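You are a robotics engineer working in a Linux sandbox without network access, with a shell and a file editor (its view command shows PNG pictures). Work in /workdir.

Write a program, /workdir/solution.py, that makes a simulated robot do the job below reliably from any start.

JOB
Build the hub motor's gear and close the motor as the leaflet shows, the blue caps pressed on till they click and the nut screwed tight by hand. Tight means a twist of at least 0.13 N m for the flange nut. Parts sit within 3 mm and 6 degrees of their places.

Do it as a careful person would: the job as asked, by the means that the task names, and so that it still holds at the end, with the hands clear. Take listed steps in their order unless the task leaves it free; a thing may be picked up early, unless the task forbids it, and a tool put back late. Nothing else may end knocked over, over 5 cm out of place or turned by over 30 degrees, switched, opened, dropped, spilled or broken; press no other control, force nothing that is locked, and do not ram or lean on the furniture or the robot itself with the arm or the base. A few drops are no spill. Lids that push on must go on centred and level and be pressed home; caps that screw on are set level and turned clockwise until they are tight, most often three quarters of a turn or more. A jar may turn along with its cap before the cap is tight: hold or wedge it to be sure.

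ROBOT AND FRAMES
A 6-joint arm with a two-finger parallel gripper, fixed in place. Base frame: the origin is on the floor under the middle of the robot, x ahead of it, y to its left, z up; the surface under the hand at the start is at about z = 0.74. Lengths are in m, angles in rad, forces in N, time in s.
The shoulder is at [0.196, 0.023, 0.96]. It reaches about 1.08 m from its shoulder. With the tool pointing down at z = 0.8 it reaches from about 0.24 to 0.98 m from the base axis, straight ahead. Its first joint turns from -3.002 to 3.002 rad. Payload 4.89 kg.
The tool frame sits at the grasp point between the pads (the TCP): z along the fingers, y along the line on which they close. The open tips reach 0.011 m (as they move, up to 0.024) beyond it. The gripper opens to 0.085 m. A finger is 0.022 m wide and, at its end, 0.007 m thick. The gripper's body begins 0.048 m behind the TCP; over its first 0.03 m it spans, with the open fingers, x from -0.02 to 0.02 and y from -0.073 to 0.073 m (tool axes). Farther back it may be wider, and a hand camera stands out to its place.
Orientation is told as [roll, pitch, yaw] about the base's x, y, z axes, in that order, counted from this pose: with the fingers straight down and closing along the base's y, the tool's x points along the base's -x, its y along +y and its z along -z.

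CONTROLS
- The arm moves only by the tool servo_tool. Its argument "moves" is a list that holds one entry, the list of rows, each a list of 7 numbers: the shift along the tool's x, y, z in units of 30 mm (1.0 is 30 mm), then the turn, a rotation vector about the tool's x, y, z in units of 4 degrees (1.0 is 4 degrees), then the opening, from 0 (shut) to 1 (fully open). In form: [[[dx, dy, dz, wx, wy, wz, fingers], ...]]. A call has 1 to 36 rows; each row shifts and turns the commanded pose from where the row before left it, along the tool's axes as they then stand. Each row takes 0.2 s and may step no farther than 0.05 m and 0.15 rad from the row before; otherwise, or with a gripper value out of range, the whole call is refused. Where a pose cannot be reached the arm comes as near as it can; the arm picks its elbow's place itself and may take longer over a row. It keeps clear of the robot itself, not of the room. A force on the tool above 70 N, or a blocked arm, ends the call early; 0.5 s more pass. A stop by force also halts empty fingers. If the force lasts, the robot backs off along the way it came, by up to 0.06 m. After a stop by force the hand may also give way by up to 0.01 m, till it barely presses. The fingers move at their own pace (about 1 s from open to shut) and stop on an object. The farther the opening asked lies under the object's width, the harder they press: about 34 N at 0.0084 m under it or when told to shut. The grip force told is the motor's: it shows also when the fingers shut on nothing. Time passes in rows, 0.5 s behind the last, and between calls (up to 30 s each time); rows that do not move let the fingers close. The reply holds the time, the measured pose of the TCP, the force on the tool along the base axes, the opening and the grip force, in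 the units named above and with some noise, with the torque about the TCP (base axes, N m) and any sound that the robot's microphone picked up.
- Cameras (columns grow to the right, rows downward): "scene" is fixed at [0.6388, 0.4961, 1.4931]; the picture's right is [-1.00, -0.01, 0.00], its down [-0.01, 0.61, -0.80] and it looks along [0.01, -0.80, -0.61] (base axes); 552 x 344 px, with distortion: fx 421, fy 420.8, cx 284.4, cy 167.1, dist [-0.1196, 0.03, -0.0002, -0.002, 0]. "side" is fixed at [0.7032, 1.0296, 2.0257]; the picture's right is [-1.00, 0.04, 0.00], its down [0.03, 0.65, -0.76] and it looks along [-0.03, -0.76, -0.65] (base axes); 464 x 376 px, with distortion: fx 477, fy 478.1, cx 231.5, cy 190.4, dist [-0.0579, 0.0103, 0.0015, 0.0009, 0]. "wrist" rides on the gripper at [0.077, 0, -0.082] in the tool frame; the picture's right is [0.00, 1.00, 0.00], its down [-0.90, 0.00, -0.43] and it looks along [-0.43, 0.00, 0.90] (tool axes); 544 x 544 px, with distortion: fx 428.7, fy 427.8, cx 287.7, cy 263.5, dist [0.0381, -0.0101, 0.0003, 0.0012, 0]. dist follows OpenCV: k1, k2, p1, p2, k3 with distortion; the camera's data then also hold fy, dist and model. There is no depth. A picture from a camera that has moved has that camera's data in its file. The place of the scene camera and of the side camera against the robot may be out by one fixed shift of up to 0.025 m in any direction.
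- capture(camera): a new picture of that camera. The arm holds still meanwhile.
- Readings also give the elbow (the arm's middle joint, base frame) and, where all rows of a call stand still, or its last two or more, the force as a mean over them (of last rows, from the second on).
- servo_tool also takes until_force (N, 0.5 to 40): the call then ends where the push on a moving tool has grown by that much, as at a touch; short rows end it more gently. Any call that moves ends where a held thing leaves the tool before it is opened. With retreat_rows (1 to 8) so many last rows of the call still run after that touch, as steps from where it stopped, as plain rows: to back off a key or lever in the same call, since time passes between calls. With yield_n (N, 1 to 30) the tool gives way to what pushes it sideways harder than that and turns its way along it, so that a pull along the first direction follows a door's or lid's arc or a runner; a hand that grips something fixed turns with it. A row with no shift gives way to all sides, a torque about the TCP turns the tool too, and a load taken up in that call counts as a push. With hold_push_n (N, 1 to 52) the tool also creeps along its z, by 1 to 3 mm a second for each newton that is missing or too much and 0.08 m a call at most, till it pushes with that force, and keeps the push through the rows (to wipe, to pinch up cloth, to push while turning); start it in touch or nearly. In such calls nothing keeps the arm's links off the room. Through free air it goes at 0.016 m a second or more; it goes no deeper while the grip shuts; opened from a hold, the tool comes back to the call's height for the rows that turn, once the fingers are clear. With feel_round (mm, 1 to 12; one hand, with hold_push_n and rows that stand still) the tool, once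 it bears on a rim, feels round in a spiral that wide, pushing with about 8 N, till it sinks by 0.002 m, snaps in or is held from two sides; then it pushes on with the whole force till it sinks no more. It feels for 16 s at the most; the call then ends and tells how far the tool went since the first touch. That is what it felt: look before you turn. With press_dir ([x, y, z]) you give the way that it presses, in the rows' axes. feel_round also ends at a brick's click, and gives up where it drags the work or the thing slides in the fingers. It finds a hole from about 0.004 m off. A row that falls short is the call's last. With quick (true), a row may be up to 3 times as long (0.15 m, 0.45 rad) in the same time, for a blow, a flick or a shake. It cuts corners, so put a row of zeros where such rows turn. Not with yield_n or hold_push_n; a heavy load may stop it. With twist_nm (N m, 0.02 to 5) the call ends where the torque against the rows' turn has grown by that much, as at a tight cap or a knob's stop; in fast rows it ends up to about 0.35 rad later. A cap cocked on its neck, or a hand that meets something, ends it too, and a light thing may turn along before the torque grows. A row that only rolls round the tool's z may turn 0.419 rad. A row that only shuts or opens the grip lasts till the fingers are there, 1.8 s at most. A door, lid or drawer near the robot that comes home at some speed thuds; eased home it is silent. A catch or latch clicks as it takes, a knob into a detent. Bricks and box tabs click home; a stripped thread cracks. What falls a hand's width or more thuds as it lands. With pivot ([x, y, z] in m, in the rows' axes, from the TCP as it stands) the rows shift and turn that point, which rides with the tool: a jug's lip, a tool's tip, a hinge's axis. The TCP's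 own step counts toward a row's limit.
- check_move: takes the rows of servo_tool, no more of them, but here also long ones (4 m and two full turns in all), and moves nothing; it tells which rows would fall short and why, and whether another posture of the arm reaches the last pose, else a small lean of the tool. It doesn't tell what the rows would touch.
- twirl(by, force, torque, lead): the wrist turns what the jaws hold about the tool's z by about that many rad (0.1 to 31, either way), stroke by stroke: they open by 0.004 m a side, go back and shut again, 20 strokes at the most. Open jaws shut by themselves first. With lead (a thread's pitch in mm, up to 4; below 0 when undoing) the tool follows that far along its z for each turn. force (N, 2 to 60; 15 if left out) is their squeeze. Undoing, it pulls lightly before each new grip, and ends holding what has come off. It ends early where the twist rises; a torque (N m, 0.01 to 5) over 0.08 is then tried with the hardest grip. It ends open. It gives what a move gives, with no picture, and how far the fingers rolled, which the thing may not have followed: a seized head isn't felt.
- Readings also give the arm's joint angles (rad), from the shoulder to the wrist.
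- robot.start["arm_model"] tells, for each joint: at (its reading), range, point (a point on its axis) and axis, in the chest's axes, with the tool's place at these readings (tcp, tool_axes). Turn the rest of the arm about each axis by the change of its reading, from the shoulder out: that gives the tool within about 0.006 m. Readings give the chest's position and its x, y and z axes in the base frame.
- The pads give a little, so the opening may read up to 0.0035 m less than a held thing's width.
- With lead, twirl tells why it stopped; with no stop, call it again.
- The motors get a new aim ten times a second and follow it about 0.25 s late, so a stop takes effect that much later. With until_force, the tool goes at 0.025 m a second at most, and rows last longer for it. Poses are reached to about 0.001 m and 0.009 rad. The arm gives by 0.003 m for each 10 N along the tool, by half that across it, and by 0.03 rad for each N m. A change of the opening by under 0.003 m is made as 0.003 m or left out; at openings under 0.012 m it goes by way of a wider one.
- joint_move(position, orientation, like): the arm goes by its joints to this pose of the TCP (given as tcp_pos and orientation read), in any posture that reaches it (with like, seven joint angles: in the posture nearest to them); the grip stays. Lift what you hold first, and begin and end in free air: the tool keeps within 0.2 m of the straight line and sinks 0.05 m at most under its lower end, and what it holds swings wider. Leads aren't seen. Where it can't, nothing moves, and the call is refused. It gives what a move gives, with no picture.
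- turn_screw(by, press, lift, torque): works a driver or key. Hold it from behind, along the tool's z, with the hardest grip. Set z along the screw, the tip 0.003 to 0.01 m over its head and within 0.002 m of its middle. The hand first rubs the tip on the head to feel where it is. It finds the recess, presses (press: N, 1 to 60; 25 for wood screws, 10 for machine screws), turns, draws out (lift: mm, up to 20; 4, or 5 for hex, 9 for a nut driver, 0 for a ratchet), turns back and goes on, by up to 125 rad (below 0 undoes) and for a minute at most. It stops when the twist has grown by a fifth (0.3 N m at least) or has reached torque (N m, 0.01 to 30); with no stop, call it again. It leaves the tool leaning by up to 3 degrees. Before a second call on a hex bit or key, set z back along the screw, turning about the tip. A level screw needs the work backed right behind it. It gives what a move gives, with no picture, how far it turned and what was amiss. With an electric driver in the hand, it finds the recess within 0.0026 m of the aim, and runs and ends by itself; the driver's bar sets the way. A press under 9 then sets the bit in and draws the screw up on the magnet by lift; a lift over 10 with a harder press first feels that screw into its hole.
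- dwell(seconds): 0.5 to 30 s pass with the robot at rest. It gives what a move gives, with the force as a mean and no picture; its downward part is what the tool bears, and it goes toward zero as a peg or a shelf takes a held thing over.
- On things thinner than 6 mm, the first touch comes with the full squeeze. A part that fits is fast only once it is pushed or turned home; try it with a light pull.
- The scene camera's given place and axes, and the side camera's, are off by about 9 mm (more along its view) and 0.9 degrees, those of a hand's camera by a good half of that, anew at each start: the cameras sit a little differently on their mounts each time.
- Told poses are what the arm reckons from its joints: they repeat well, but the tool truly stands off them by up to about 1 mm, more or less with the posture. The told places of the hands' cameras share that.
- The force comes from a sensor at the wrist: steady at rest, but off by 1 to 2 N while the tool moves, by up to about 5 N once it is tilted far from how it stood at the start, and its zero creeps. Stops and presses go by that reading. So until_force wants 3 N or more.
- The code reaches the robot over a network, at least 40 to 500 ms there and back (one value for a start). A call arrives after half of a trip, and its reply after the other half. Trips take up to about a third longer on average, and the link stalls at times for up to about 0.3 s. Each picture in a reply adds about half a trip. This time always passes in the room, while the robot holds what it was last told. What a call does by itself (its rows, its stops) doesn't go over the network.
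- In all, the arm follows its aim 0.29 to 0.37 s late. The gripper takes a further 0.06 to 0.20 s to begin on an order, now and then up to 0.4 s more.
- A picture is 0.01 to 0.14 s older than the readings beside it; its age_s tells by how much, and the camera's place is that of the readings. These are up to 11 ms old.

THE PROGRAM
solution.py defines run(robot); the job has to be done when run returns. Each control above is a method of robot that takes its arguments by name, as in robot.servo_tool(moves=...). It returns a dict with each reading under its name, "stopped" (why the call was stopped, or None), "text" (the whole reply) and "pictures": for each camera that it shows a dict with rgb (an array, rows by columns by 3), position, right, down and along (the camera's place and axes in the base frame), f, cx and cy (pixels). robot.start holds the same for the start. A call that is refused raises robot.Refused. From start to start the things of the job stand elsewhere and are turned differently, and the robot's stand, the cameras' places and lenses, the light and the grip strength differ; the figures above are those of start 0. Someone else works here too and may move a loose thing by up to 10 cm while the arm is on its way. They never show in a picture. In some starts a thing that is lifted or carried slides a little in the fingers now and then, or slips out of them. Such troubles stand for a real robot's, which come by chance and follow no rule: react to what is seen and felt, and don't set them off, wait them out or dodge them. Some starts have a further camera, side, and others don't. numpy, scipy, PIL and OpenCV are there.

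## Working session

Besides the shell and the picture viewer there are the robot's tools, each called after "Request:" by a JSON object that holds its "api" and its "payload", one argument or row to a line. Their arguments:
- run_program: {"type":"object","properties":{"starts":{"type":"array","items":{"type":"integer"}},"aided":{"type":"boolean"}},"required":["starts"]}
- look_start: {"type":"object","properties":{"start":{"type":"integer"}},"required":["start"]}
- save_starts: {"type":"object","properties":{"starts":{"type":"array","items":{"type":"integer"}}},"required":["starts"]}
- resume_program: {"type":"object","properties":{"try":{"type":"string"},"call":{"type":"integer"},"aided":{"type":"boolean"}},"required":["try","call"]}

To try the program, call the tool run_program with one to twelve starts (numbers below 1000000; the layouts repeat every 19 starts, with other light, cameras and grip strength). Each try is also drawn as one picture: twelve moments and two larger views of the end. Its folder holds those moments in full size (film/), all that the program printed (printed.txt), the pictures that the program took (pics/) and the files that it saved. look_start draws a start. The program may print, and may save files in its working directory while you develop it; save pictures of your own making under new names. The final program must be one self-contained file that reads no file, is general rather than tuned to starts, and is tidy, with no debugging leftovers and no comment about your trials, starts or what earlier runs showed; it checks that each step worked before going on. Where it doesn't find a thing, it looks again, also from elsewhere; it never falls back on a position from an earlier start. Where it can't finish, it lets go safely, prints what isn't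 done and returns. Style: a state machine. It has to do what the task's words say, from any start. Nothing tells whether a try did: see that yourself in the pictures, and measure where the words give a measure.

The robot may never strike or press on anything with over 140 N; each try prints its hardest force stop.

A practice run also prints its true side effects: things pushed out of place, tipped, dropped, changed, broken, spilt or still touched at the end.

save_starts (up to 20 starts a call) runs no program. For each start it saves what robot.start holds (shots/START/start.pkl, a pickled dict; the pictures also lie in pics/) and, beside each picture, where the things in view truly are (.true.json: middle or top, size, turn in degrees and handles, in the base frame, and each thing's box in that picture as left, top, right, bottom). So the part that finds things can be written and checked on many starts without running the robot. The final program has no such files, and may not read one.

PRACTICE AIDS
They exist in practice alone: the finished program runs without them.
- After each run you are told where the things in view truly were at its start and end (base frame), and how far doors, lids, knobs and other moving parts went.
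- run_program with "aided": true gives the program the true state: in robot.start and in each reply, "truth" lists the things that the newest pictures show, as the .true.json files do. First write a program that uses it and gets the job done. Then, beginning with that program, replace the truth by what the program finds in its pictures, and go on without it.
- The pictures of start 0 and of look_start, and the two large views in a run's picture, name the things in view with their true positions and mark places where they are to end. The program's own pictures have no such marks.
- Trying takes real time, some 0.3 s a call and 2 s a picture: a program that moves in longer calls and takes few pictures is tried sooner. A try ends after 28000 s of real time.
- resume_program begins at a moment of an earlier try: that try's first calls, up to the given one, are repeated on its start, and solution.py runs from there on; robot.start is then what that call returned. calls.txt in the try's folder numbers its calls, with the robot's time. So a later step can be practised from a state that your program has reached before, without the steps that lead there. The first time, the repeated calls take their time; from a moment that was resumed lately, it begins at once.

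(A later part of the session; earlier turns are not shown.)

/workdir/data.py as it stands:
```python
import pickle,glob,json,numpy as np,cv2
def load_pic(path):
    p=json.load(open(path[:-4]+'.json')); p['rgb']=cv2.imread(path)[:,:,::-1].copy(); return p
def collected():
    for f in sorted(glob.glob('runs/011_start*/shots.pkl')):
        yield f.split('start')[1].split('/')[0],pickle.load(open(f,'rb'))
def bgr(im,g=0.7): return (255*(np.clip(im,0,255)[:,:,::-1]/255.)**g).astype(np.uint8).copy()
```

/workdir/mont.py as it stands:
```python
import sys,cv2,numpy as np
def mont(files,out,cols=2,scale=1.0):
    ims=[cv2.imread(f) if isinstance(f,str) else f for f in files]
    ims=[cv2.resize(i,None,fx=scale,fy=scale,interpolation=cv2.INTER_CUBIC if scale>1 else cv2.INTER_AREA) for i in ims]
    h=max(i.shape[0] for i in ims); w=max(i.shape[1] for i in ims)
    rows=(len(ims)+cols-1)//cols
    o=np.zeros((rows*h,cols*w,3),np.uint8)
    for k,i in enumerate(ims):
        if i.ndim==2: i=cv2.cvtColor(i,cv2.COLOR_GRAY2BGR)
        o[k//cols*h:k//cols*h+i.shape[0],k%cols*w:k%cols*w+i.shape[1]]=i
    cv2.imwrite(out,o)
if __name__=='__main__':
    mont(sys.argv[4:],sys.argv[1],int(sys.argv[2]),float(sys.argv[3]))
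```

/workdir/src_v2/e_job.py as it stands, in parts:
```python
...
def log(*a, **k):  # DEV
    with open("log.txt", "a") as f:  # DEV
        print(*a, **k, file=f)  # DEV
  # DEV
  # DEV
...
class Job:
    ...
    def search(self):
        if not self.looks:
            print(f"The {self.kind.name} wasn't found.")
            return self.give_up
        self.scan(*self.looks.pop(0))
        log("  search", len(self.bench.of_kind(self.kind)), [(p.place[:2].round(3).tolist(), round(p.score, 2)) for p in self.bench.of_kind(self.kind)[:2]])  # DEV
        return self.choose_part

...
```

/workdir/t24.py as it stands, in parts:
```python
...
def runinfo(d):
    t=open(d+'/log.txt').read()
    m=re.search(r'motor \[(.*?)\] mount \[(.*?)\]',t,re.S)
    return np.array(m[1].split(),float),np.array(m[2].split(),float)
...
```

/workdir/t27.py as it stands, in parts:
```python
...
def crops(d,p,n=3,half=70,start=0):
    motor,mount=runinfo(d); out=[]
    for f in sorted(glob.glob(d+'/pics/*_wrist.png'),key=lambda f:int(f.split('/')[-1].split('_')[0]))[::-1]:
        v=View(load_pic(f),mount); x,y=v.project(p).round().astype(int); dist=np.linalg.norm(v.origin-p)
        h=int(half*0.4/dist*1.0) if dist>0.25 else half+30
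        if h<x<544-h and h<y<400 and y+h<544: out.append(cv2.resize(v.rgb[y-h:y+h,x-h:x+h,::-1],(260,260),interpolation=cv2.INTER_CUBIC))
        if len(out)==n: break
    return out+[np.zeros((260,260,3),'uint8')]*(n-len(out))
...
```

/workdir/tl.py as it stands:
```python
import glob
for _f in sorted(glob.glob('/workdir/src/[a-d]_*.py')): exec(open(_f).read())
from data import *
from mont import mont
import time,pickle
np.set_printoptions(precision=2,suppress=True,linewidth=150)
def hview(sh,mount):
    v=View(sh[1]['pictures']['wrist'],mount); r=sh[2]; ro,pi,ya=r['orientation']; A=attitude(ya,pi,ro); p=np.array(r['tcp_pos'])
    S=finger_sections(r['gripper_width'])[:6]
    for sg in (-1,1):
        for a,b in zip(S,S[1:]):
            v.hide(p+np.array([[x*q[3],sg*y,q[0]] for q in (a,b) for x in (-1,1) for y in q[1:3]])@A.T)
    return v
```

```bash
cd /workdir && cat src/b_parts.py
```

```text
# ---------------------------------------------------------------- the parts

def circle(radius, z, wall=0.0):
    """Edge points of a level circle: x, y, z, direction of the normal, depth of the wall below."""
    angles = np.linspace(0, TAU, int(np.clip(radius * 5000, 24, 120)), endpoint=False)
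    return np.array([[*(radius * unit(angle)), z, angle, wall] for angle in angles])


def straight(start, end, z, count, wall=0.0):
    normal = bearing(np.subtract(end, start)) - TAU / 4
    return np.array([[*point, z, normal, wall] for point in np.linspace(start, end, count)])


def turned(edges, turn):
    c, s = unit(turn)
    return np.c_[edges[:, :2] @ np.array([[c, s], [-s, c]]), edges[:, 2:] + [0, turn, 0]]


def repeated(times, *edges):
    return np.vstack([turned(np.vstack(edges), k * TAU / times) for k in range(times)])


def is_red(colour):
    return colour[0] > 1.9 * max(colour[1], colour[2])


def is_blue(colour):
    return colour[2] > 1.45 * colour[1] and colour[2] > 2.0 * colour[0]


def is_brass(colour):
    return colour[0] > 2.6 * colour[2] and 0.5 < colour[1] / colour[0] < 0.9


def is_grey(colour):
    return colour.max() < 1.7 * colour.min()


def outshines(bright, dark, factor):
    return bright.sum() > factor * dark.sum()


def even_tones(colours):
    return np.sqrt(colours + 4)


def blue_tones(colours):
    c = chroma(colours)
    return np.repeat(20 * np.clip(c[..., 2:] - c[..., :2].max(-1, keepdims=True), 0.02, 0.2), 3, -1)


@dataclass(frozen=True, eq=False)
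class Kind:
    """A kind of part: its size, how it looks from above and how the fingers take it."""
    name: str
    radius: float
    height: float
    face: float             # height of the face that shows best
    edges: np.ndarray
    coloured: callable      # judges a function that gives the colour at a radius of that face
    clear: float            # the least score of a clear match
    width: float            # between the fingers
    tips: float             # height of the fingertips above the part's foot
    tones: callable = even_tones    # what its edges are looked for in
    period: float = 0.0     # the turn after which the outline repeats; 0 if it is round
    holds: tuple = ((0.0, 0.0),)    # where the fingers may take it: ahead of its middle, to the left
    pitch: float = 0.0      # lean of the tool that keeps the hand off the axle
    body: tuple = ()        # of a part that may tip over: radius, bottom, top and number of flats of each section
    bores: tuple = ()       # ... radius and height of each mouth of its bore
    paint: callable = is_grey   # ... judges its colour
    tilts: tuple = (0.0,)   # ... the tilts at which it can come to rest and that differ


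CARRIER = Kind(
    "planet carrier", radius=0.051, height=0.029, face=0.009,
    edges=np.vstack([circle(0.0063, 0.009),
                     repeated(3, straight((0.016, -0.01), (0.049, -0.01), 0.009, 14, 0.008),
                              straight((0.05, -0.008), (0.05, 0.008), 0.009, 7, 0.008),
                              straight((0.049, 0.01), (0.016, 0.01), 0.009, 14, 0.008),
                              circle(0.0039, 0.027) + [PIN_CIRCLE, 0, 0, 0, 0])]),
    coloured=lambda at: is_grey(at(0.011)),
    clear=0.38, width=0.020, tips=0.003, period=TAU / 3, holds=((0.0275, 0.0),))
SUN = Kind(
    "sun gear", radius=0.0135, height=0.022, face=0.022,
    edges=np.vstack([circle(0.0061, 0.022), circle(0.0099, 0.022)]),
    coloured=lambda at: is_brass(at(0.008)),
    clear=0.5, width=0.0196, tips=0.0135,
    body=((0.0119, 0.0, 0.012, 0), (0.0099, 0.012, 0.022, 0)), bores=((0.0061, 0.0), (0.0061, 0.022)),
    paint=is_brass, tilts=(0.0, 1.78, math.pi))
PLANET = Kind(
    "planet gear", radius=0.0185, height=0.012, face=0.012,
    edges=np.vstack([circle(0.004, 0.012), circle(0.0062, 0.012), circle(0.0092, 0.012)]),
    coloured=lambda at: at(0.0076)[0] > 1.3 * at(0.0076)[1] and outshines(at(0.0135), at(0.0076), 1.5),
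    clear=0.6, width=0.034, tips=0.003,
    body=((0.0172, 0.0, 0.012, 0),), bores=((0.0092, 0.0), (0.0092, 0.012)), tilts=(0.0, TAU / 4))
CAP = Kind(
    "pin cap", radius=0.0075, height=0.0105, face=0.0105,
    edges=circle(0.0073, 0.0105, 0.0105),
    coloured=lambda at: is_blue(at(0.004)),
    clear=0.5, width=0.0147, tips=0.003, tones=blue_tones,
    body=((0.0074, 0.0, 0.0105, 0),), bores=((0.004, 0.0),), paint=is_blue, tilts=(0.0, TAU / 4, math.pi))
RING = Kind(
    "ring gear", radius=0.056, height=0.013, face=0.013,
    edges=circle(0.0561, 0.013),
    coloured=lambda at: is_grey(at(0.052)) and outshines(at(0.052), at(0.046), 1.2),
    clear=0.55, width=0.0092, tips=0.002, holds=((0.0, 0.05135), (0.0, -0.05135)), pitch=0.35)
COVER = Kind(
    "motor cover", radius=0.061, height=0.045, face=0.027,
    edges=np.vstack([circle(0.0399, 0.027), circle(0.0435, 0.027), circle(0.006, 0.045), circle(0.0142, 0.045)]),
    coloured=lambda at: outshines(at(0.0417), at(0.034), 1.6) and outshines(at(0.0417), at(0.05), 1.6),
    clear=0.6, width=0.0357, tips=0.031)
SPACER = Kind(
    "axle spacer", radius=0.011, height=0.012, face=0.012,
    edges=np.vstack([circle(0.0061, 0.012), circle(0.011, 0.012, 0.012)]),
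    coloured=lambda at: is_red(at(0.0075)) and is_red(at(0.0098)),
    clear=0.55, width=0.022, tips=0.003,
    body=((0.011, 0.0, 0.012, 0),), bores=((0.0061, 0.0), (0.0061, 0.012)), paint=is_red, tilts=(0.0, TAU / 4))
NUT = Kind(
    "flange nut", radius=0.012, height=0.014, face=0.014,
    edges=np.vstack([circle(0.006, 0.014), repeated(6, straight((0.0095, -0.0045), (0.0095, 0.0045), 0.014, 8))]),
    coloured=lambda at: is_grey(at(0.0078)) and outshines(at(0.0078), at(0.003), 1.6),
    clear=0.7, width=0.019, tips=0.005, period=TAU / 6,
    body=((0.012, 0.0, 0.002, 0), (0.0095, 0.002, 0.014, 6)), bores=((0.006, 0.0), (0.006, 0.014)),
    tilts=(0.0, 1.78, math.pi))


@dataclass(eq=False)
class Sighting:
    kind: Kind
    place: np.ndarray       # the middle of the part's foot
    turn: float             # of a tipped part: the direction in which its top points
    score: float
    tilt: float = 0.0       # from upright

    @property
    def axis(self):
        return np.array([*(math.sin(self.tilt) * unit(self.turn)), math.cos(self.tilt)])

    @property
    def middle(self):
        return self.place + self.axis * self.kind.height / 2

    @property
    def half_height(self):
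        body = self.kind.body or ((0.0, 0.0, self.kind.height, 0),)
        return max(radius * math.sin(self.tilt) + (self.kind.height / 2 - z) * math.cos(self.tilt)
                   for radius, *ends, _ in body for z in ends)

    @property
    def upside_down(self):
        return self.tilt > 0.75 * math.pi


def edge_field(view, tones, centre, half, cell, blur=0.9, faint=0.36):
    """Edges in the level plane round a point: the angle is twice the normal's, the size is 0 to 1."""
    colours, seen, places = view.plan(centre, centre[2], half, cell)
    pixel = np.linalg.norm(view.origin - centre) / view.focal[0]
    blur = max(blur * pixel / cell, 0.6)
    down, right = np.gradient(cv2.GaussianBlur(tones(colours), (0, 0), blur), axis=(0, 1))
    slopes = (right + 1j * down) * blur
    return (slopes ** 2).sum(-1) / ((abs(slopes) ** 2).sum(-1) + faint) * seen, seen, places


def outline(kind, turn, camera):
    """The edges that a camera sees, moved along its rays into the plane of the part's face."""
    edges = turned(kind.edges, turn)
    facing = np.cos(edges[:, 3] - bearing(camera)) > 0
    z = (edges[:, 2] - facing * edges[:, 4])[:, None]
    return edges[:, :2] + (kind.face - z) / (camera[2] - z) * (camera[:2] - edges[:, :2]), edges[:, 3]


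def fit_part(view, kind, near, reach, turn=None, swing=0.1, shaded=False):
    """The best match of a part's outline within `reach` of a place, at that place's height."""
    cell = 0.0005 if kind.radius > 0.03 else 0.00025
    edges, seen, places = edge_field(view, kind.tones, near + [0, 0, kind.face], kind.radius + reach + 0.012,
                                     cell, *((1.3, 0.08) if shaded else ()))
    least_seen = 0.3 if shaded else 0.7

    def scores(shifts, angle):
        points, normals = outline(kind, angle, view.origin - near - [*shifts.mean(0), 0])
        cells = ((near[:2] + shifts[:, None] + points - places[0, 0]) / cell).T[::-1]
        agreement = (ndimage.map_coordinates(edges, cells, order=1).T * np.exp(-2j * normals)).real.mean(1)
        return agreement / np.maximum(ndimage.map_coordinates(seen, cells, float, order=1).mean(0), least_seen)

    if not kind.period:
        turn, swing = 0.0, 0.0
    elif turn is None:
        turn, swing = 0.0, kind.period / 2
    shift, count = np.zeros(2), 2 * math.ceil(reach / (2.5 * cell)) + 1
    turn_count = 2 * math.ceil(swing * kind.radius / (4 * cell)) + 1
    for _ in range(3):
        steps = np.linspace(-reach, reach, count)
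        shifts = shift + np.stack(np.meshgrid(steps, steps), -1).reshape(-1, 2)
        angles = turn + np.linspace(-swing, swing, turn_count)
        table = np.array([scores(shifts, angle) for angle in angles])
        i, j = np.unravel_index(np.argmax(table), table.shape)
        shift, turn = shifts[j], angles[i]
        reach, swing = 2 * reach / (count - 1), 2 * swing / max(turn_count - 1, 1)
        count, turn_count = 7, min(turn_count, 7)
    return Sighting(kind, near + [*shift, 0], float(turn), float(table[i, j]))


def has_its_colours(view, sighting):
    def colour_at(radius):
        colours, seen, _ = view.around(sighting.place, sighting.place[2] + sighting.kind.face, [radius], 48)
        return np.median(colours[seen], 0) + 1 if seen.any() else np.full(3, np.nan)

    return bool(sighting.kind.coloured(colour_at))


def find_parts(view, kind, centre, half):
    """All parts of a kind that stand at the height of `centre` and within `half` of it."""
    cell = 0.0015 if kind.radius > 0.03 else 0.001
    edges, _, places = edge_field(view, kind.tones, centre + [0, 0, kind.face], half + kind.radius, cell)
    size = round(kind.radius / cell) + 1
    turns = np.arange(0, kind.period, 2 * cell / kind.radius) if kind.period else [0.0]
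    scores = []
    for turn in turns:
        points = turned(kind.edges[kind.edges[:, 2] == kind.face], turn)
        columns, rows = np.round(points[:, :2] / cell).astype(int).T + size
        kernel = np.zeros((2 * size + 1, 2 * size + 1), complex)
        np.add.at(kernel, (rows, columns), np.exp(2j * points[:, 3]) / len(points))
        scores.append(correlate(edges.real, kernel.real) + correlate(edges.imag, kernel.imag))
    best, which = np.max(scores, 0), np.argmax(scores, 0)
    peaks = (best == ndimage.maximum_filter(best, size)) & (best > 0.35 * kind.clear)
    rough = [Sighting(kind, at_height(place, centre[2]), turns[k], score)
             for place, k, score in zip(places[peaks], which[peaks], best[peaks])]
    rough = sorted((s for s in rough if has_its_colours(view, s)), key=lambda s: -s.score)
    found = []
    for guess in rough[:8]:
        part = fit_part(view, kind, guess.place, 0.003, guess.turn)
        if (part.score > kind.clear and has_its_colours(view, part)
                and all(distance(part.place, other.place) > 1.7 * kind.radius for other in found)):
            found.append(part)
    return found


def find_strays(view, kind, centre, half):
    """Places of patches of a part's size and colour that stand out from the bench, the clearest first."""
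    cell = 0.001
    colours, seen, places = view.plan(centre, centre[2] + kind.radius, half, cell)
    radius, _ = polar_cells(2.2 * kind.radius, cell)
    core, ring = radius < 0.6 * kind.radius, abs(radius - 1.8 * kind.radius) < 0.4 * kind.radius
    tones = even_tones(colours).astype(np.float32)
    ground = cv2.medianBlur((15 * tones).astype(np.uint8), len(radius)) / 15
    odd = np.tanh(np.linalg.norm(tones - ground, axis=-1) / 3)
    score = correlate(odd, core / core.sum() - ring / ring.sum()) * (correlate(seen, ring / ring.sum()) > 0.8) * seen
    peaks = (score == ndimage.maximum_filter(score, len(radius) // 2)) & (score > 0.33)
    paints = correlate(colours, core / core.sum())[peaks] + 1
    return [at_height(places[peaks][k], centre[2]) for k in np.argsort(-score[peaks]) if kind.paint(paints[k])]


def solid_outline(part, camera):
    """The edges of a part's body that a camera sees, as short strokes in the level plane of its middle."""
    kind, axis, eye = part.kind, part.axis, (camera - part.middle) / np.linalg.norm(camera - part.middle)
    level = at_height(unit(part.turn + TAU / 4), 0)
    spokes = np.array([level, np.cross(axis, level)])
    grazing = bearing(spokes @ eye) + np.array([-1, 1]) * TAU / 4

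    def rim(radius, z, sides, angles=np.linspace(0, TAU, 37)):
        out = radius / np.cos(wrap(angles - TAU / 2 / sides, TAU / sides)) if sides else radius
        return (out * np.array([np.cos(angles), np.sin(angles)])).T @ spokes + z * axis

    lines = [rim(radius, z, 0) for radius, z in kind.bores]
    for radius, bottom, top, sides in kind.body:
        angles = np.arange(sides) * TAU / sides if sides else grazing
        lines += [rim(radius, bottom, sides), rim(radius, top, sides)]
        lines += list(np.linspace(rim(radius, bottom, sides, angles), rim(radius, top, sides, angles), 7, axis=1))
    strokes = np.concatenate([np.stack([line[:-1], line[1:]], 1) for line in lines])
    sight = strokes.mean(1)[:, None] + np.outer(np.arange(0.001, 0.03, 0.001), eye)
    height, out = sight @ axis, np.linalg.norm(sight @ spokes.T, axis=-1)
    hidden = [(out < radius - 0.0002) & (bottom < height) & (height < top) for radius, bottom, top, _ in kind.body]
    strokes = part.place + strokes[~np.any(hidden, (0, 2))]
    z = strokes[..., 2:]
    return (strokes + (part.middle[2] - z) / (camera[2] - z) * (camera - strokes))[..., :2]


def fit_lying_part(views, kind, near, turns):
    """The likeliest way that a part lies near a place: upright, on its side or upside down."""
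    cell, reach = 0.0005, 0.015
    steps = np.arange(-reach, reach + cell, cell)
    shifts = np.stack(np.meshgrid(steps, steps), -1).reshape(-1, 1, 2)
    best, most = None, -np.inf
    for tilt in kind.tilts:
        middle = near + [0, 0, Sighting(kind, near, 0.0, 0.0, tilt).half_height]
        fields = [edge_field(view, even_tones, middle, reach + 2 * kind.radius + 0.005, cell, 1.8, 0.03)
                  for view in views]
        for turn in turns:
            part = Sighting(kind, middle, turn, 0.0, tilt)
            part.place = middle - part.axis * kind.height / 2
            matched, whole = 0.0, 0.0
            for view, (edges, _, places) in zip(views, fields):
                strokes = solid_outline(part, view.origin)
                runs = (strokes[:, 1] - strokes[:, 0]) @ [1, 1j]
                cells = np.round((strokes.mean(1) + shifts - places[0, 0]) / cell).astype(int)
                columns, rows = cells.clip(0, len(edges) - 1).T
                matched += (-runs.conj() ** 2 / abs(runs) @ edges[rows, columns]).real
                whole += abs(runs).sum()
            gain = matched.max() - 0.4 * whole
            if gain > most:
                part.place, part.score = part.place + [*shifts[np.argmax(matched), 0], 0], matched.max() / whole
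                best, most = part, gain
    return best


def find_leaflet(view, motor, across):
    """The left and right ends of the leaflet's foot, widened by what may be out of view, or None."""
    cell = 0.002
    depth, side = np.meshgrid(np.arange(0.1, 0.5, cell), np.arange(-0.42, 0.42, cell))
    places = motor[:2] + depth[..., None] * unit(across) + side[..., None] * unit(across + TAU / 4)
    colours, seen = view.sample(np.dstack([places, np.full_like(depth, motor[2])]))
    white = cv2.GaussianBlur(colours, (0, 0), 1.0).min(-1)
    if seen.sum() < 5000:
        return None
    paper = seen & (white > 0.75 * np.percentile(white[seen], 93))
    sheet = largest_patch(ndimage.binary_closing(paper))
    if sheet.sum() * cell ** 2 < 0.005:
        return None
    hull = cv2.convexHull(places[sheet].astype(np.float32))
    corners = cv2.approxPolyDP(hull, 0.004, True)[:, 0].astype(float)
    sides = [(a, b) for a, b in zip(corners, np.roll(corners, -1, 0))
             if (b - a) @ unit(across - TAU / 4) > 0.8 * distance(a, b) > 0.12]
    if not sides:
        return None
    left, right = max(sides, key=lambda ends: distance(*ends))
    along = (right - left) * max(LEAFLET_WIDTH / distance(left, right), 1.0)
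    return right - along, left + along
```

```bash
cd /workdir && cat src/d_bench.py; cat dev_drop.py; cat rep.sh
```

```text
# ---------------------------------------------------------------- the bench

@functools.lru_cache(64)
def hand_shape(opening):
    """The fingers, the gripper's body and the camera as balls in the tool frame: x, y, z, radius."""
    sections = finger_sections(opening)[::-1]
    balls = [[0.085, 0, -0.097, 0.035], [0, 0, -0.125, 0.045], [0, 0, -0.18, 0.05]]
    for z in np.linspace(sections[0, 0], sections[-1, 0], 21):
        inner, outer, half = (np.interp(z, sections[:, 0], sections[:, k]) for k in (1, 2, 3))
        balls += [[x, side * y, z, 0] for side in (-1, 1)
                  for y in (inner, (inner + outer) / 2, outer) for x in np.linspace(-half, half, 5)]
    return np.array(balls)


def camera_pose(point, height, yaw, lean=0.26):
    """A pose from which the camera, `height` above a point, sees it `lean` off straight down."""
    for pitch in np.arange(0, -0.75, -0.05):
        camera = at_height(point[:2] - unit(yaw) * height * math.tan(lean - pitch), point[2] + height)
        pose = Pose(camera - attitude(yaw, pitch) @ CAMERA_IN_TOOL, yaw, pitch)
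        if pose.reachable:
            return pose
    return None


@dataclass
class Grip:
    pose: Pose
    opening: float
    room: float             # between the hand and what stands near
    width: float            # between the fingers once they have closed
    plain: bool = True      # the part can go on the motor as it is held
    righting: bool = False  # leaning the tool will turn a tipped part towards upright


@dataclass
class Bench:
    """What stands where. The motor's place is on the bench top, below its axle."""
    motor: np.ndarray
    across: float           # over the bench, away from the robot
    notch: float
    leaflet: tuple = None
    parts: list = field(default_factory=list)
    ruled_out: list = field(default_factory=list)   # places where a close look showed no part

    @property
    def top(self):
        return self.motor[2]

    def place(self, depth, left):
        """A place on the bench top, told from the motor."""
        return self.motor + [*(depth * unit(self.across) + left * unit(self.across + TAU / 4)), 0]

    def leaflet_frame(self):
        left, right = self.leaflet
        along = bearing(right - left)
        return (left + right) / 2, unit(along), unit(along + TAU / 4), distance(left, right) / 2

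    def gaps(self, points, without=None):
        """How far points are from the nearest thing that stands on the bench."""
        z = points[..., 2] - self.top

        def gap(aside, above):
            return np.hypot(np.maximum(aside, 0), np.maximum(above, 0)) + np.minimum(np.maximum(aside, above), 0)

        def from_axis(place):
            return np.hypot(points[..., 0] - place[0], points[..., 1] - place[1])

        plate = abs((points - self.motor)[..., :2] @ np.c_[unit(self.across), unit(self.across + TAU / 4)])
        gaps = [gap(gap(plate[..., 0] - PLATE_HALF, plate[..., 1] - PLATE_HALF), z - PLATE_TOP - 0.004)]
        gaps += [gap(from_axis(self.motor) - radius, z - top) for radius, top in MOTOR_OUTLINE]
        gaps += [gap(from_axis(part.middle) - part.kind.radius, points[..., 2] - part.middle[2] - part.half_height)
                 for part in self.parts if part is not without]
        if self.leaflet:
            middle, along, back, half = self.leaflet_frame()
            depth = (points[..., :2] - middle) @ back
            before = (z * LEAFLET_LEAN - depth * LEAFLET_TOP) / math.hypot(LEAFLET_LEAN, LEAFLET_TOP)
            gaps.append(gap(abs((points[..., :2] - middle) @ along) - half, np.maximum(before, z - LEAFLET_TOP)))
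        return np.min(gaps, 0)

    def room(self, pose, shape, without=None):
        """The least gap between a hand of this shape, with the wrist behind it, and those things."""
        wrist, _, plane = pose.wrist
        joint = wrist - [*(WRIST_AHEAD * unit(plane)), 0]
        forearm = joint - [*(WRIST_ASIDE * unit(plane + TAU / 4)), 0]
        points = np.vstack([pose.position + shape[:, :3] @ pose.axes.T, wrist, joint, forearm])
        return float(np.min(self.gaps(points, without) - np.r_[shape[:, 3], 0.06, 0.06, 0.06]))

    def hide_fixtures(self, view):
        for radius, top in MOTOR_OUTLINE:
            view.hide(self.motor + np.vstack([circle(radius, z)[:, :3] for z in (PLATE_TOP, top)]))
        if self.leaflet:
            back = self.leaflet_frame()[2]
            view.hide([[*(end + depth * back), self.top + z] for end in self.leaflet
                       for depth, z in ((0, 0), (LEAFLET_LEAN, LEAFLET_TOP), (LEAFLET_DEPTH, 0))])

    def take_note(self, view, wanted, missing=None):
        """Updates the loose parts; `wanted` counts them by kind, and the `missing` kind may have tipped over."""
        self.hide_fixtures(view)
        centre = at_height(view.on_plane([view.middle * [1, 0.8]], self.top)[0], self.top)
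        half = min(0.65 * np.linalg.norm(view.origin - centre), 0.33)
        for kind, count in wanted.items():
            found = [part for part in find_parts(view, kind, centre, half) if self.within_bounds(part.place)]
            found.sort(key=lambda part: -part.score)
            others = [part for part in self.parts if part.kind is not kind]
            elsewhere = [part for part in self.parts if part.kind is kind
                         and all(distance(part.place, new.place) > 0.012 for new in found)
                         and not self.in_plain_view(view, part, centre, half)]
            self.parts = others + (found + elsewhere)[:count]
        if missing and missing.body and len(self.of_kind(missing)) < wanted[missing]:
            self.parts += [Sighting(missing, place, 0.0, 0.0) for place in find_strays(view, missing, centre, half)
                           if self.within_bounds(place) and self.unexplained(place)]

    def of_kind(self, kind):
        return [part for part in self.parts if part.kind is kind]

    def within_bounds(self, place):
        return distance(place, FIRST_AXIS) < 1.15 and distance(place, self.motor) < 0.72

    def unexplained(self, place):
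        return (self.gaps(place + [0, 0, 0.003]) > 0.003
                and all(distance(place, other) > 0.012 for other in self.ruled_out))

    @staticmethod
    def in_plain_view(view, part, centre, half):
        _, seen, _ = view.around(part.place, part.place[2] + part.kind.face, [part.kind.radius + 0.005], 24)
        return seen.all() and distance(part.place, centre) < 0.7 * half

    def ways_to_hold(self, part):
        """Yaw, place of upright fingertips, width between them, and the best pitch if it serves well."""
        kind = part.kind
        all_round = nearest_yaw(self.across, TAU / 4, part.place) + np.arange(-26, 27) * TAU / 48
        if not part.tilt:
            stride = kind.period / (2 if kind is NUT else 1)
            yaws = nearest_yaw(part.turn, stride, part.place) + stride * np.arange(-6, 7) if stride else all_round
            return [(yaw, part.place + [*(forward * unit(yaw) + left * unit(yaw + TAU / 4)), kind.tips],
                     kind.width, kind.pitch) for yaw in yaws for forward, left in kind.holds]
        tips = at_height(part.middle, max(part.middle[2] - min(part.half_height, 0.008), self.top) + 0.002)
        girth = 2 * kind.body[0][0]
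        if part.upside_down:
            return [(yaw, tips, girth, -0.45) for yaw in all_round]
        from_top = nearest_yaw(part.turn + math.pi, TAU, part.place)
        return [(from_top, tips + 0.003 * part.axis, girth, 0.0)] + [
            (from_top + k * TAU / 4, tips, kind.height if k % 2 else girth, None) for k in (-3, -2, -1, 1, 2, 3)]

    def grips(self, part, avoid=()):
        """The ways to take a part that are within reach, the best one first."""
        queue, order = [], itertools.count()
        for (yaw, tips, width, best), pitch, shift, margin in itertools.product(
                self.ways_to_hold(part), sorted({part.kind.pitch, 0.3, 0.15, 0.0, -0.15, -0.3, -0.45, -0.6}),
                (0, -0.004, 0.004, -0.007, 0.007), (0.013, 0.008)):
            from_low_corner = FINGER_HALF_WIDTH * math.cos(pitch) + np.sign(pitch) * shift
            if from_low_corner * math.tan(abs(pitch)) > 0.0042 or from_low_corner < 0.0035:
                continue
            plain = not part.tilt and pitch == best and not shift
            righting = part.tilt > 0 and best is not None and pitch <= best
            cost = (5 * (not plain and not righting) + 3 * abs(pitch - (best or 0.0)) + 250 * abs(shift)
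                    + (margin < 0.01) + abs(yaw - outwards(tips)) + 6 * sum(abs(yaw - old) < 0.3 for old in avoid))
            opening = max(width, 0.022 * (part.kind is NUT)) + margin
            grip = Grip(None, opening, 0.0, width, plain, righting)
            heapq.heappush(queue, (cost, next(order), (yaw, pitch, tips, shift), grip))
        while queue:
            cost, _, (yaw, pitch, tips, shift), grip = entry = heapq.heappop(queue)
            if grip.pose:
                yield grip
                continue
            tips = tips + [*(shift * unit(yaw)), FINGER_HALF_WIDTH * abs(math.sin(pitch))]
            grip.pose = Pose(tips - tip_length(grip.width) * attitude(yaw, pitch)[:, 2], yaw, pitch)
            if grip.pose.reachable:
                shape = hand_shape(grip.opening) + [0, 0, tip_length(grip.width) - tip_length(grip.opening), 0]
                grip.room = self.room(grip.pose, shape, part)
                cost += np.interp(grip.room, [-0.05, 0, 0.002, 0.005, 0.012], [200, 16, 8, 2.5, 0])
                heapq.heappush(queue, (cost, *entry[1:]))

    def free_places(self, part, near):
        """Places on the robot's side of the motor; those with room all round and close to `near` first."""
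        places = np.array([self.place(depth, left) for depth in np.arange(-0.14, 0.03, 0.02)
                           for left in np.arange(-0.36, 0.37, 0.02)])
        room = np.minimum(self.gaps(places, part) - part.kind.radius, 0.05)
        out = np.linalg.norm(places[:, :2] - FIRST_AXIS, axis=1)
        far = np.linalg.norm((places - near)[:, :2], axis=1) + 5 * abs(out - out.clip(0.4, 0.78))
        return places[np.argsort(0.05 * far - room)]


class Dropper(Job):
    """Lets go of parts somewhere on the way to the motor."""
    def carry(self):
        arm, rng = self.arm, self.rng
        if self.drops.get(self.done, 0) >= 1 or rng.random() > 0.6:
            return super().carry()
        self.drops[self.done] = 1
        send, calls, which = arm.send, [0], 1 if rng.random() < 0.3 else 2

        def dropping(rows, **options):
            calls[0] += 1
            if calls[0] != which:
                return send(rows, **options)
            n = len(rows) - 2
            k = int(rng.integers(2, n + 1)) if which == 1 else int(rng.integers(0, max(n - SHORT, 1)))
            rows = [list(r) for r in rows[:k + 2]]
            for r in rows[k:]:
                r[6] = (arm.opening + 0.004) / FULL_OPENING
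            send(rows)
            arm.set_opening(0.0)
            log("== drop", self.kind.name, round(distance(arm.position, self.bench.motor), 3), round(arm.position[2] - self.bench.top, 3))
            arm.reading["stopped"] = "dropped"
            return False
        arm.send = dropping
        try:
            return super().carry()
        finally:
            del arm.send

    def give_up(self):
        self.arm.set_opening(FULL_OPENING)
        for turn in (0, 1.5):
            self.look_at(self.bench.motor + [0, 0, 0.05], 0.3, turn)
        return super().give_up()


SHORT = 3


def run(robot):
    job = Dropper(robot)
    job.rng, job.drops = np.random.default_rng(int(robot.start["pictures"]["wrist"]["rgb"].sum())), {}
    job.run()
#!/bin/sh
for d in runs/$1_start*; do echo "== ${d#*start}"; grep '!!\|??\|nudged\|examine' $d/log.txt | sed 's/np.float64//g; s/array//g; s/; the commanded pose is now the measured one//; s/stopped on the way: //' | cut -c1-${2:-150}; done
```

```bash
cd /workdir && cat ed1.py && python3 - <<'E'
import glob,re
sc=[]
for f in sorted(glob.glob('runs/0[12]*_start*/log.txt')):
    L=open(f).read().splitlines()
    cur=None
    for l in L:
        m=re.match(r'(\S.*?) hover',l)
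        if m: cur=m.group(1)
        if 'seated' in l and cur=='ring gear':
            m=re.search(r'\[(.*?)\] (\S+)',l)
            v=[float(x) for x in m.group(1).split()]
            sc.append((float(m.group(2)),round((v[0]**2+v[1]**2)**.5,1),f.split('/')[1]))
sc.sort()
print(len(sc)); print(sc[:30]); print(sorted(sc,key=lambda s:-s[1])[:25])
E
```

```text
import re
def sub(path, old, new):
    s = open(path).read()
    assert s.count(old) == 1, (path, s.count(old), old[:60])
    open(path, "w").write(s.replace(old, new))
def between(path, a, b, new):
    s = open(path).read()
    i = s.index(a); j = s.index(b, i)
    open(path, "w").write(s[:i] + new + s[j:])
51
[(0.38, 4.2, '025_start29'), (0.38, 4.2, '025_start29'), (0.4, 5.2, '025_start29'), (0.4, 5.2, '025_start29'), (0.4, 5.2, '025_start29'), (0.4, 5.4, '025_start29'), (0.4, 5.4, '025_start29'), (0.4, 5.4, '025_start29'), (0.4, 5.4, '025_start29'), (0.4, 5.4, '025_start29'), (0.41, 4.8, '025_start29'), (0.41, 5.2, '025_start29'), (0.44, 6.9, '025_start29'), (0.49, 0.6, '023_start12'), (0.5, 0.5, '024_start85'), (0.51, 1.2, '018_start73'), (0.53, 1.1, '024_start84'), (0.54, 0.6, '018_start69'), (0.54, 0.8, '024_start80'), (0.54, 1.6, '025_start26'), (0.54, 2.2, '022_start0'), (0.55, 0.3, '024_start87'), (0.55, 0.4, '025_start26'), (0.56, 0.7, '024_start81'), (0.56, 1.1, '018_start65'), (0.56, 2.2, '022_start0'), (0.56, 2.8, '022_start0'), (0.56, 3.4, '022_start0'), (0.57, 0.4, '024_start83'), (0.57, 0.7, '024_start86')]
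[(0.44, 6.9, '025_start29'), (0.4, 5.4, '025_start29'), (0.4, 5.4, '025_start29'), (0.4, 5.4, '025_start29'), (0.4, 5.4, '025_start29'), (0.4, 5.4, '025_start29'), (0.4, 5.2, '025_start29'), (0.4, 5.2, '025_start29'), (0.4, 5.2, '025_start29'), (0.41, 5.2, '025_start29'), (0.41, 4.8, '025_start29'), (0.38, 4.2, '025_start29'), (0.38, 4.2, '025_start29'), (0.56, 3.4, '022_start0'), (0.56, 2.8, '022_start0'), (0.61, 2.6, '018_start74'), (0.62, 2.5, '018_start74'), (0.62, 2.4, '018_start74'), (0.54, 2.2, '022_start0'), (0.56, 2.2, '022_start0'), (0.6, 2.1, '018_start74'), (0.62, 2.1, '023_start74'), (0.54, 1.6, '025_start26'), (0.6, 1.4, '018_start75'), (0.6, 1.3, '024_start79')]
```

```bash
cd /workdir && cat t24.py | head -40; cat t27.py | head -40; ls runs | tail -30; tail -30 runs/025_start22/log.txt | cut -c1-200
```

```text
exec(open('tl.py').read())
import re,sys,json
def runinfo(d):
    t=open(d+'/log.txt').read()
    m=re.search(r'motor \[(.*?)\] mount \[(.*?)\]',t,re.S)
    return np.array(m[1].split(),float),np.array(m[2].split(),float)
def close_views(d,place,tol=0.004):
    motor,mount=runinfo(d); out=[]
    for f in sorted(glob.glob(d+'/pics/*_wrist.png')):
        j=json.load(open(f[:-4]+'.json')); j=j.get('camera',j); o=np.array(j['position'])
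        if abs(o[2]-motor[2]-0.178)<0.025 and abs(distance(o,place)-0.093)<0.02: out.append(f)
    return motor,mount,out
if __name__=='__main__':
    d='runs/022_start0'; p=np.array([0.749,-0.077,0.748])
    motor,mount,fs=close_views(d,p); print([f[-13:-10] for f in fs])
    ims=[]
    for f in fs:
        v=View(load_pic(f),mount); x,y=v.project(p).round().astype(int)
        if 50<x<494 and 50<y<494:
            im=cv2.resize(np.clip(v.rgb[y-40:y+40,x-40:x+40,::-1]*2.0,0,255).astype('uint8'),None,fx=2,fy=2,interpolation=cv2.INTER_CUBIC)
            cv2.putText(im,f[-13:-10],(2,12),0,0.4,(255,255,255)); ims.append(im)
    ims=ims[15:42]
    while len(ims)%9: ims.append(ims[0]*0)
    cv2.imwrite('v/a.png',np.vstack([np.hstack(ims[i:i+9]) for i in range(0,len(ims),9)]))
from t24 import *
def crops(d,p,n=3,half=70,start=0):
    motor,mount=runinfo(d); out=[]
    for f in sorted(glob.glob(d+'/pics/*_wrist.png'),key=lambda f:int(f.split('/')[-1].split('_')[0]))[::-1]:
        v=View(load_pic(f),mount); x,y=v.project(p).round().astype(int); dist=np.linalg.norm(v.origin-p)
        h=int(half*0.4/dist*1.0) if dist>0.25 else half+30
        if h<x<544-h and h<y<400 and y+h<544: out.append(cv2.resize(v.rgb[y-h:y+h,x-h:x+h,::-1],(260,260),interpolation=cv2.INTER_CUBIC))
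        if len(out)==n: break
    return out+[np.zeros((260,260,3),'uint8')]*(n-len(out))
if __name__=='__main__':
    a=crops('runs/025_start20',np.array([0.797,-0.225,0.76]))+crops('runs/025_start22',np.array([0.691,-0.102,0.759]))
    b=crops('runs/025_start24',np.array([1.098,-0.016,0.757]))+crops('runs/025_start29',np.array([0.65,-0.297,0.82]),3,90)
    cv2.imwrite('v/a.png',np.vstack([np.hstack(a),np.hstack(b)]))
019_start71
020_start71
021_start0
021_start5
022_start0
022_start5
022_start71
022_start74
023_start12
023_start2
023_start71
023_start74
024_start77
024_start78
024_start79
024_start80
024_start81
024_start82
024_start83
024_start84
024_start85
024_start86
024_start87
024_start88
025_start20
025_start22
025_start24
025_start26
025_start28
025_start29
  search 0 []
  search 0 []
  search 0 []
  search 0 []
  search 0 []
  search 1 [([0.696, -0.104], 0.7)]
  examine 3 (array([ 0.693, -0.103,  0.745]), 0.0, np.float64(0.52), np.float64(0.35))
  search 1 [([0.702, -0.099], 0.65)]
  examine 3 (array([ 0.687, -0.088,  0.745]), 3.14, np.float64(-0.7), np.float64(0.46))
!! pin cap 3: the hand didn't get down to it at 1751.1 take (0.114, np.float64(0.037)) [ 0.687 -0.076  0.776]
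  search 0 []
  search 0 []
  search 0 []
  search 0 []
  search 0 []
  search 1 [([0.696, -0.104], 0.73)]
  examine 3 (array([ 0.696, -0.103,  0.747]), 1.57, np.float64(-2.62), np.float64(0.33))
  search 1 [([0.702, -0.099], 0.62)]
  examine 3 (array([ 0.687, -0.087,  0.745]), 3.14, np.float64(1.92), np.float64(0.46))
!! pin cap 3: the hand didn't get down to it at 1860.2 take (0.114, np.float64(0.039)) [ 0.692 -0.077  0.778]
  search 0 []
  search 0 []
  search 0 []
  search 0 []
  search 0 []
  search 1 [([0.696, -0.105], 0.7)]
  examine 3 (array([ 0.693, -0.106,  0.745]), 0.0, np.float64(-1.92), np.float64(0.33))
  search 1 [([0.701, -0.099], 0.63)]
  examine 3 (array([ 0.687, -0.087,  0.745]), 3.14, np.float64(-2.62), np.float64(0.44))
!! pin cap 3: the hand didn't get down to it at 1968.9 take (0.113, np.float64(0.037)) [ 0.691 -0.078  0.777]
```

```bash
cd /workdir && cat tl.py | head -30; python3 - <<'E'
from t27 import *
d='runs/025_start22'
motor,mount=runinfo(d); print(motor)
a=crops(d,np.array([0.691,-0.102,0.759]),n=40,half=110)
cv2.imwrite('v/a.png',np.vstack([np.hstack(a[2:6]),np.hstack(a[6:10])]))
E
```

```text
import glob
for _f in sorted(glob.glob('/workdir/src/[a-d]_*.py')): exec(open(_f).read())
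from data import *
from mont import mont
import time,pickle
np.set_printoptions(precision=2,suppress=True,linewidth=150)
def hview(sh,mount):
    v=View(sh[1]['pictures']['wrist'],mount); r=sh[2]; ro,pi,ya=r['orientation']; A=attitude(ya,pi,ro); p=np.array(r['tcp_pos'])
    S=finger_sections(r['gripper_width'])[:6]
    for sg in (-1,1):
        for a,b in zip(S,S[1:]):
            v.hide(p+np.array([[x*q[3],sg*y,q[0]] for q in (a,b) for x in (-1,1) for y in q[1:3]])@A.T)
    return v
[ 0.69 -0.19  0.74]
```

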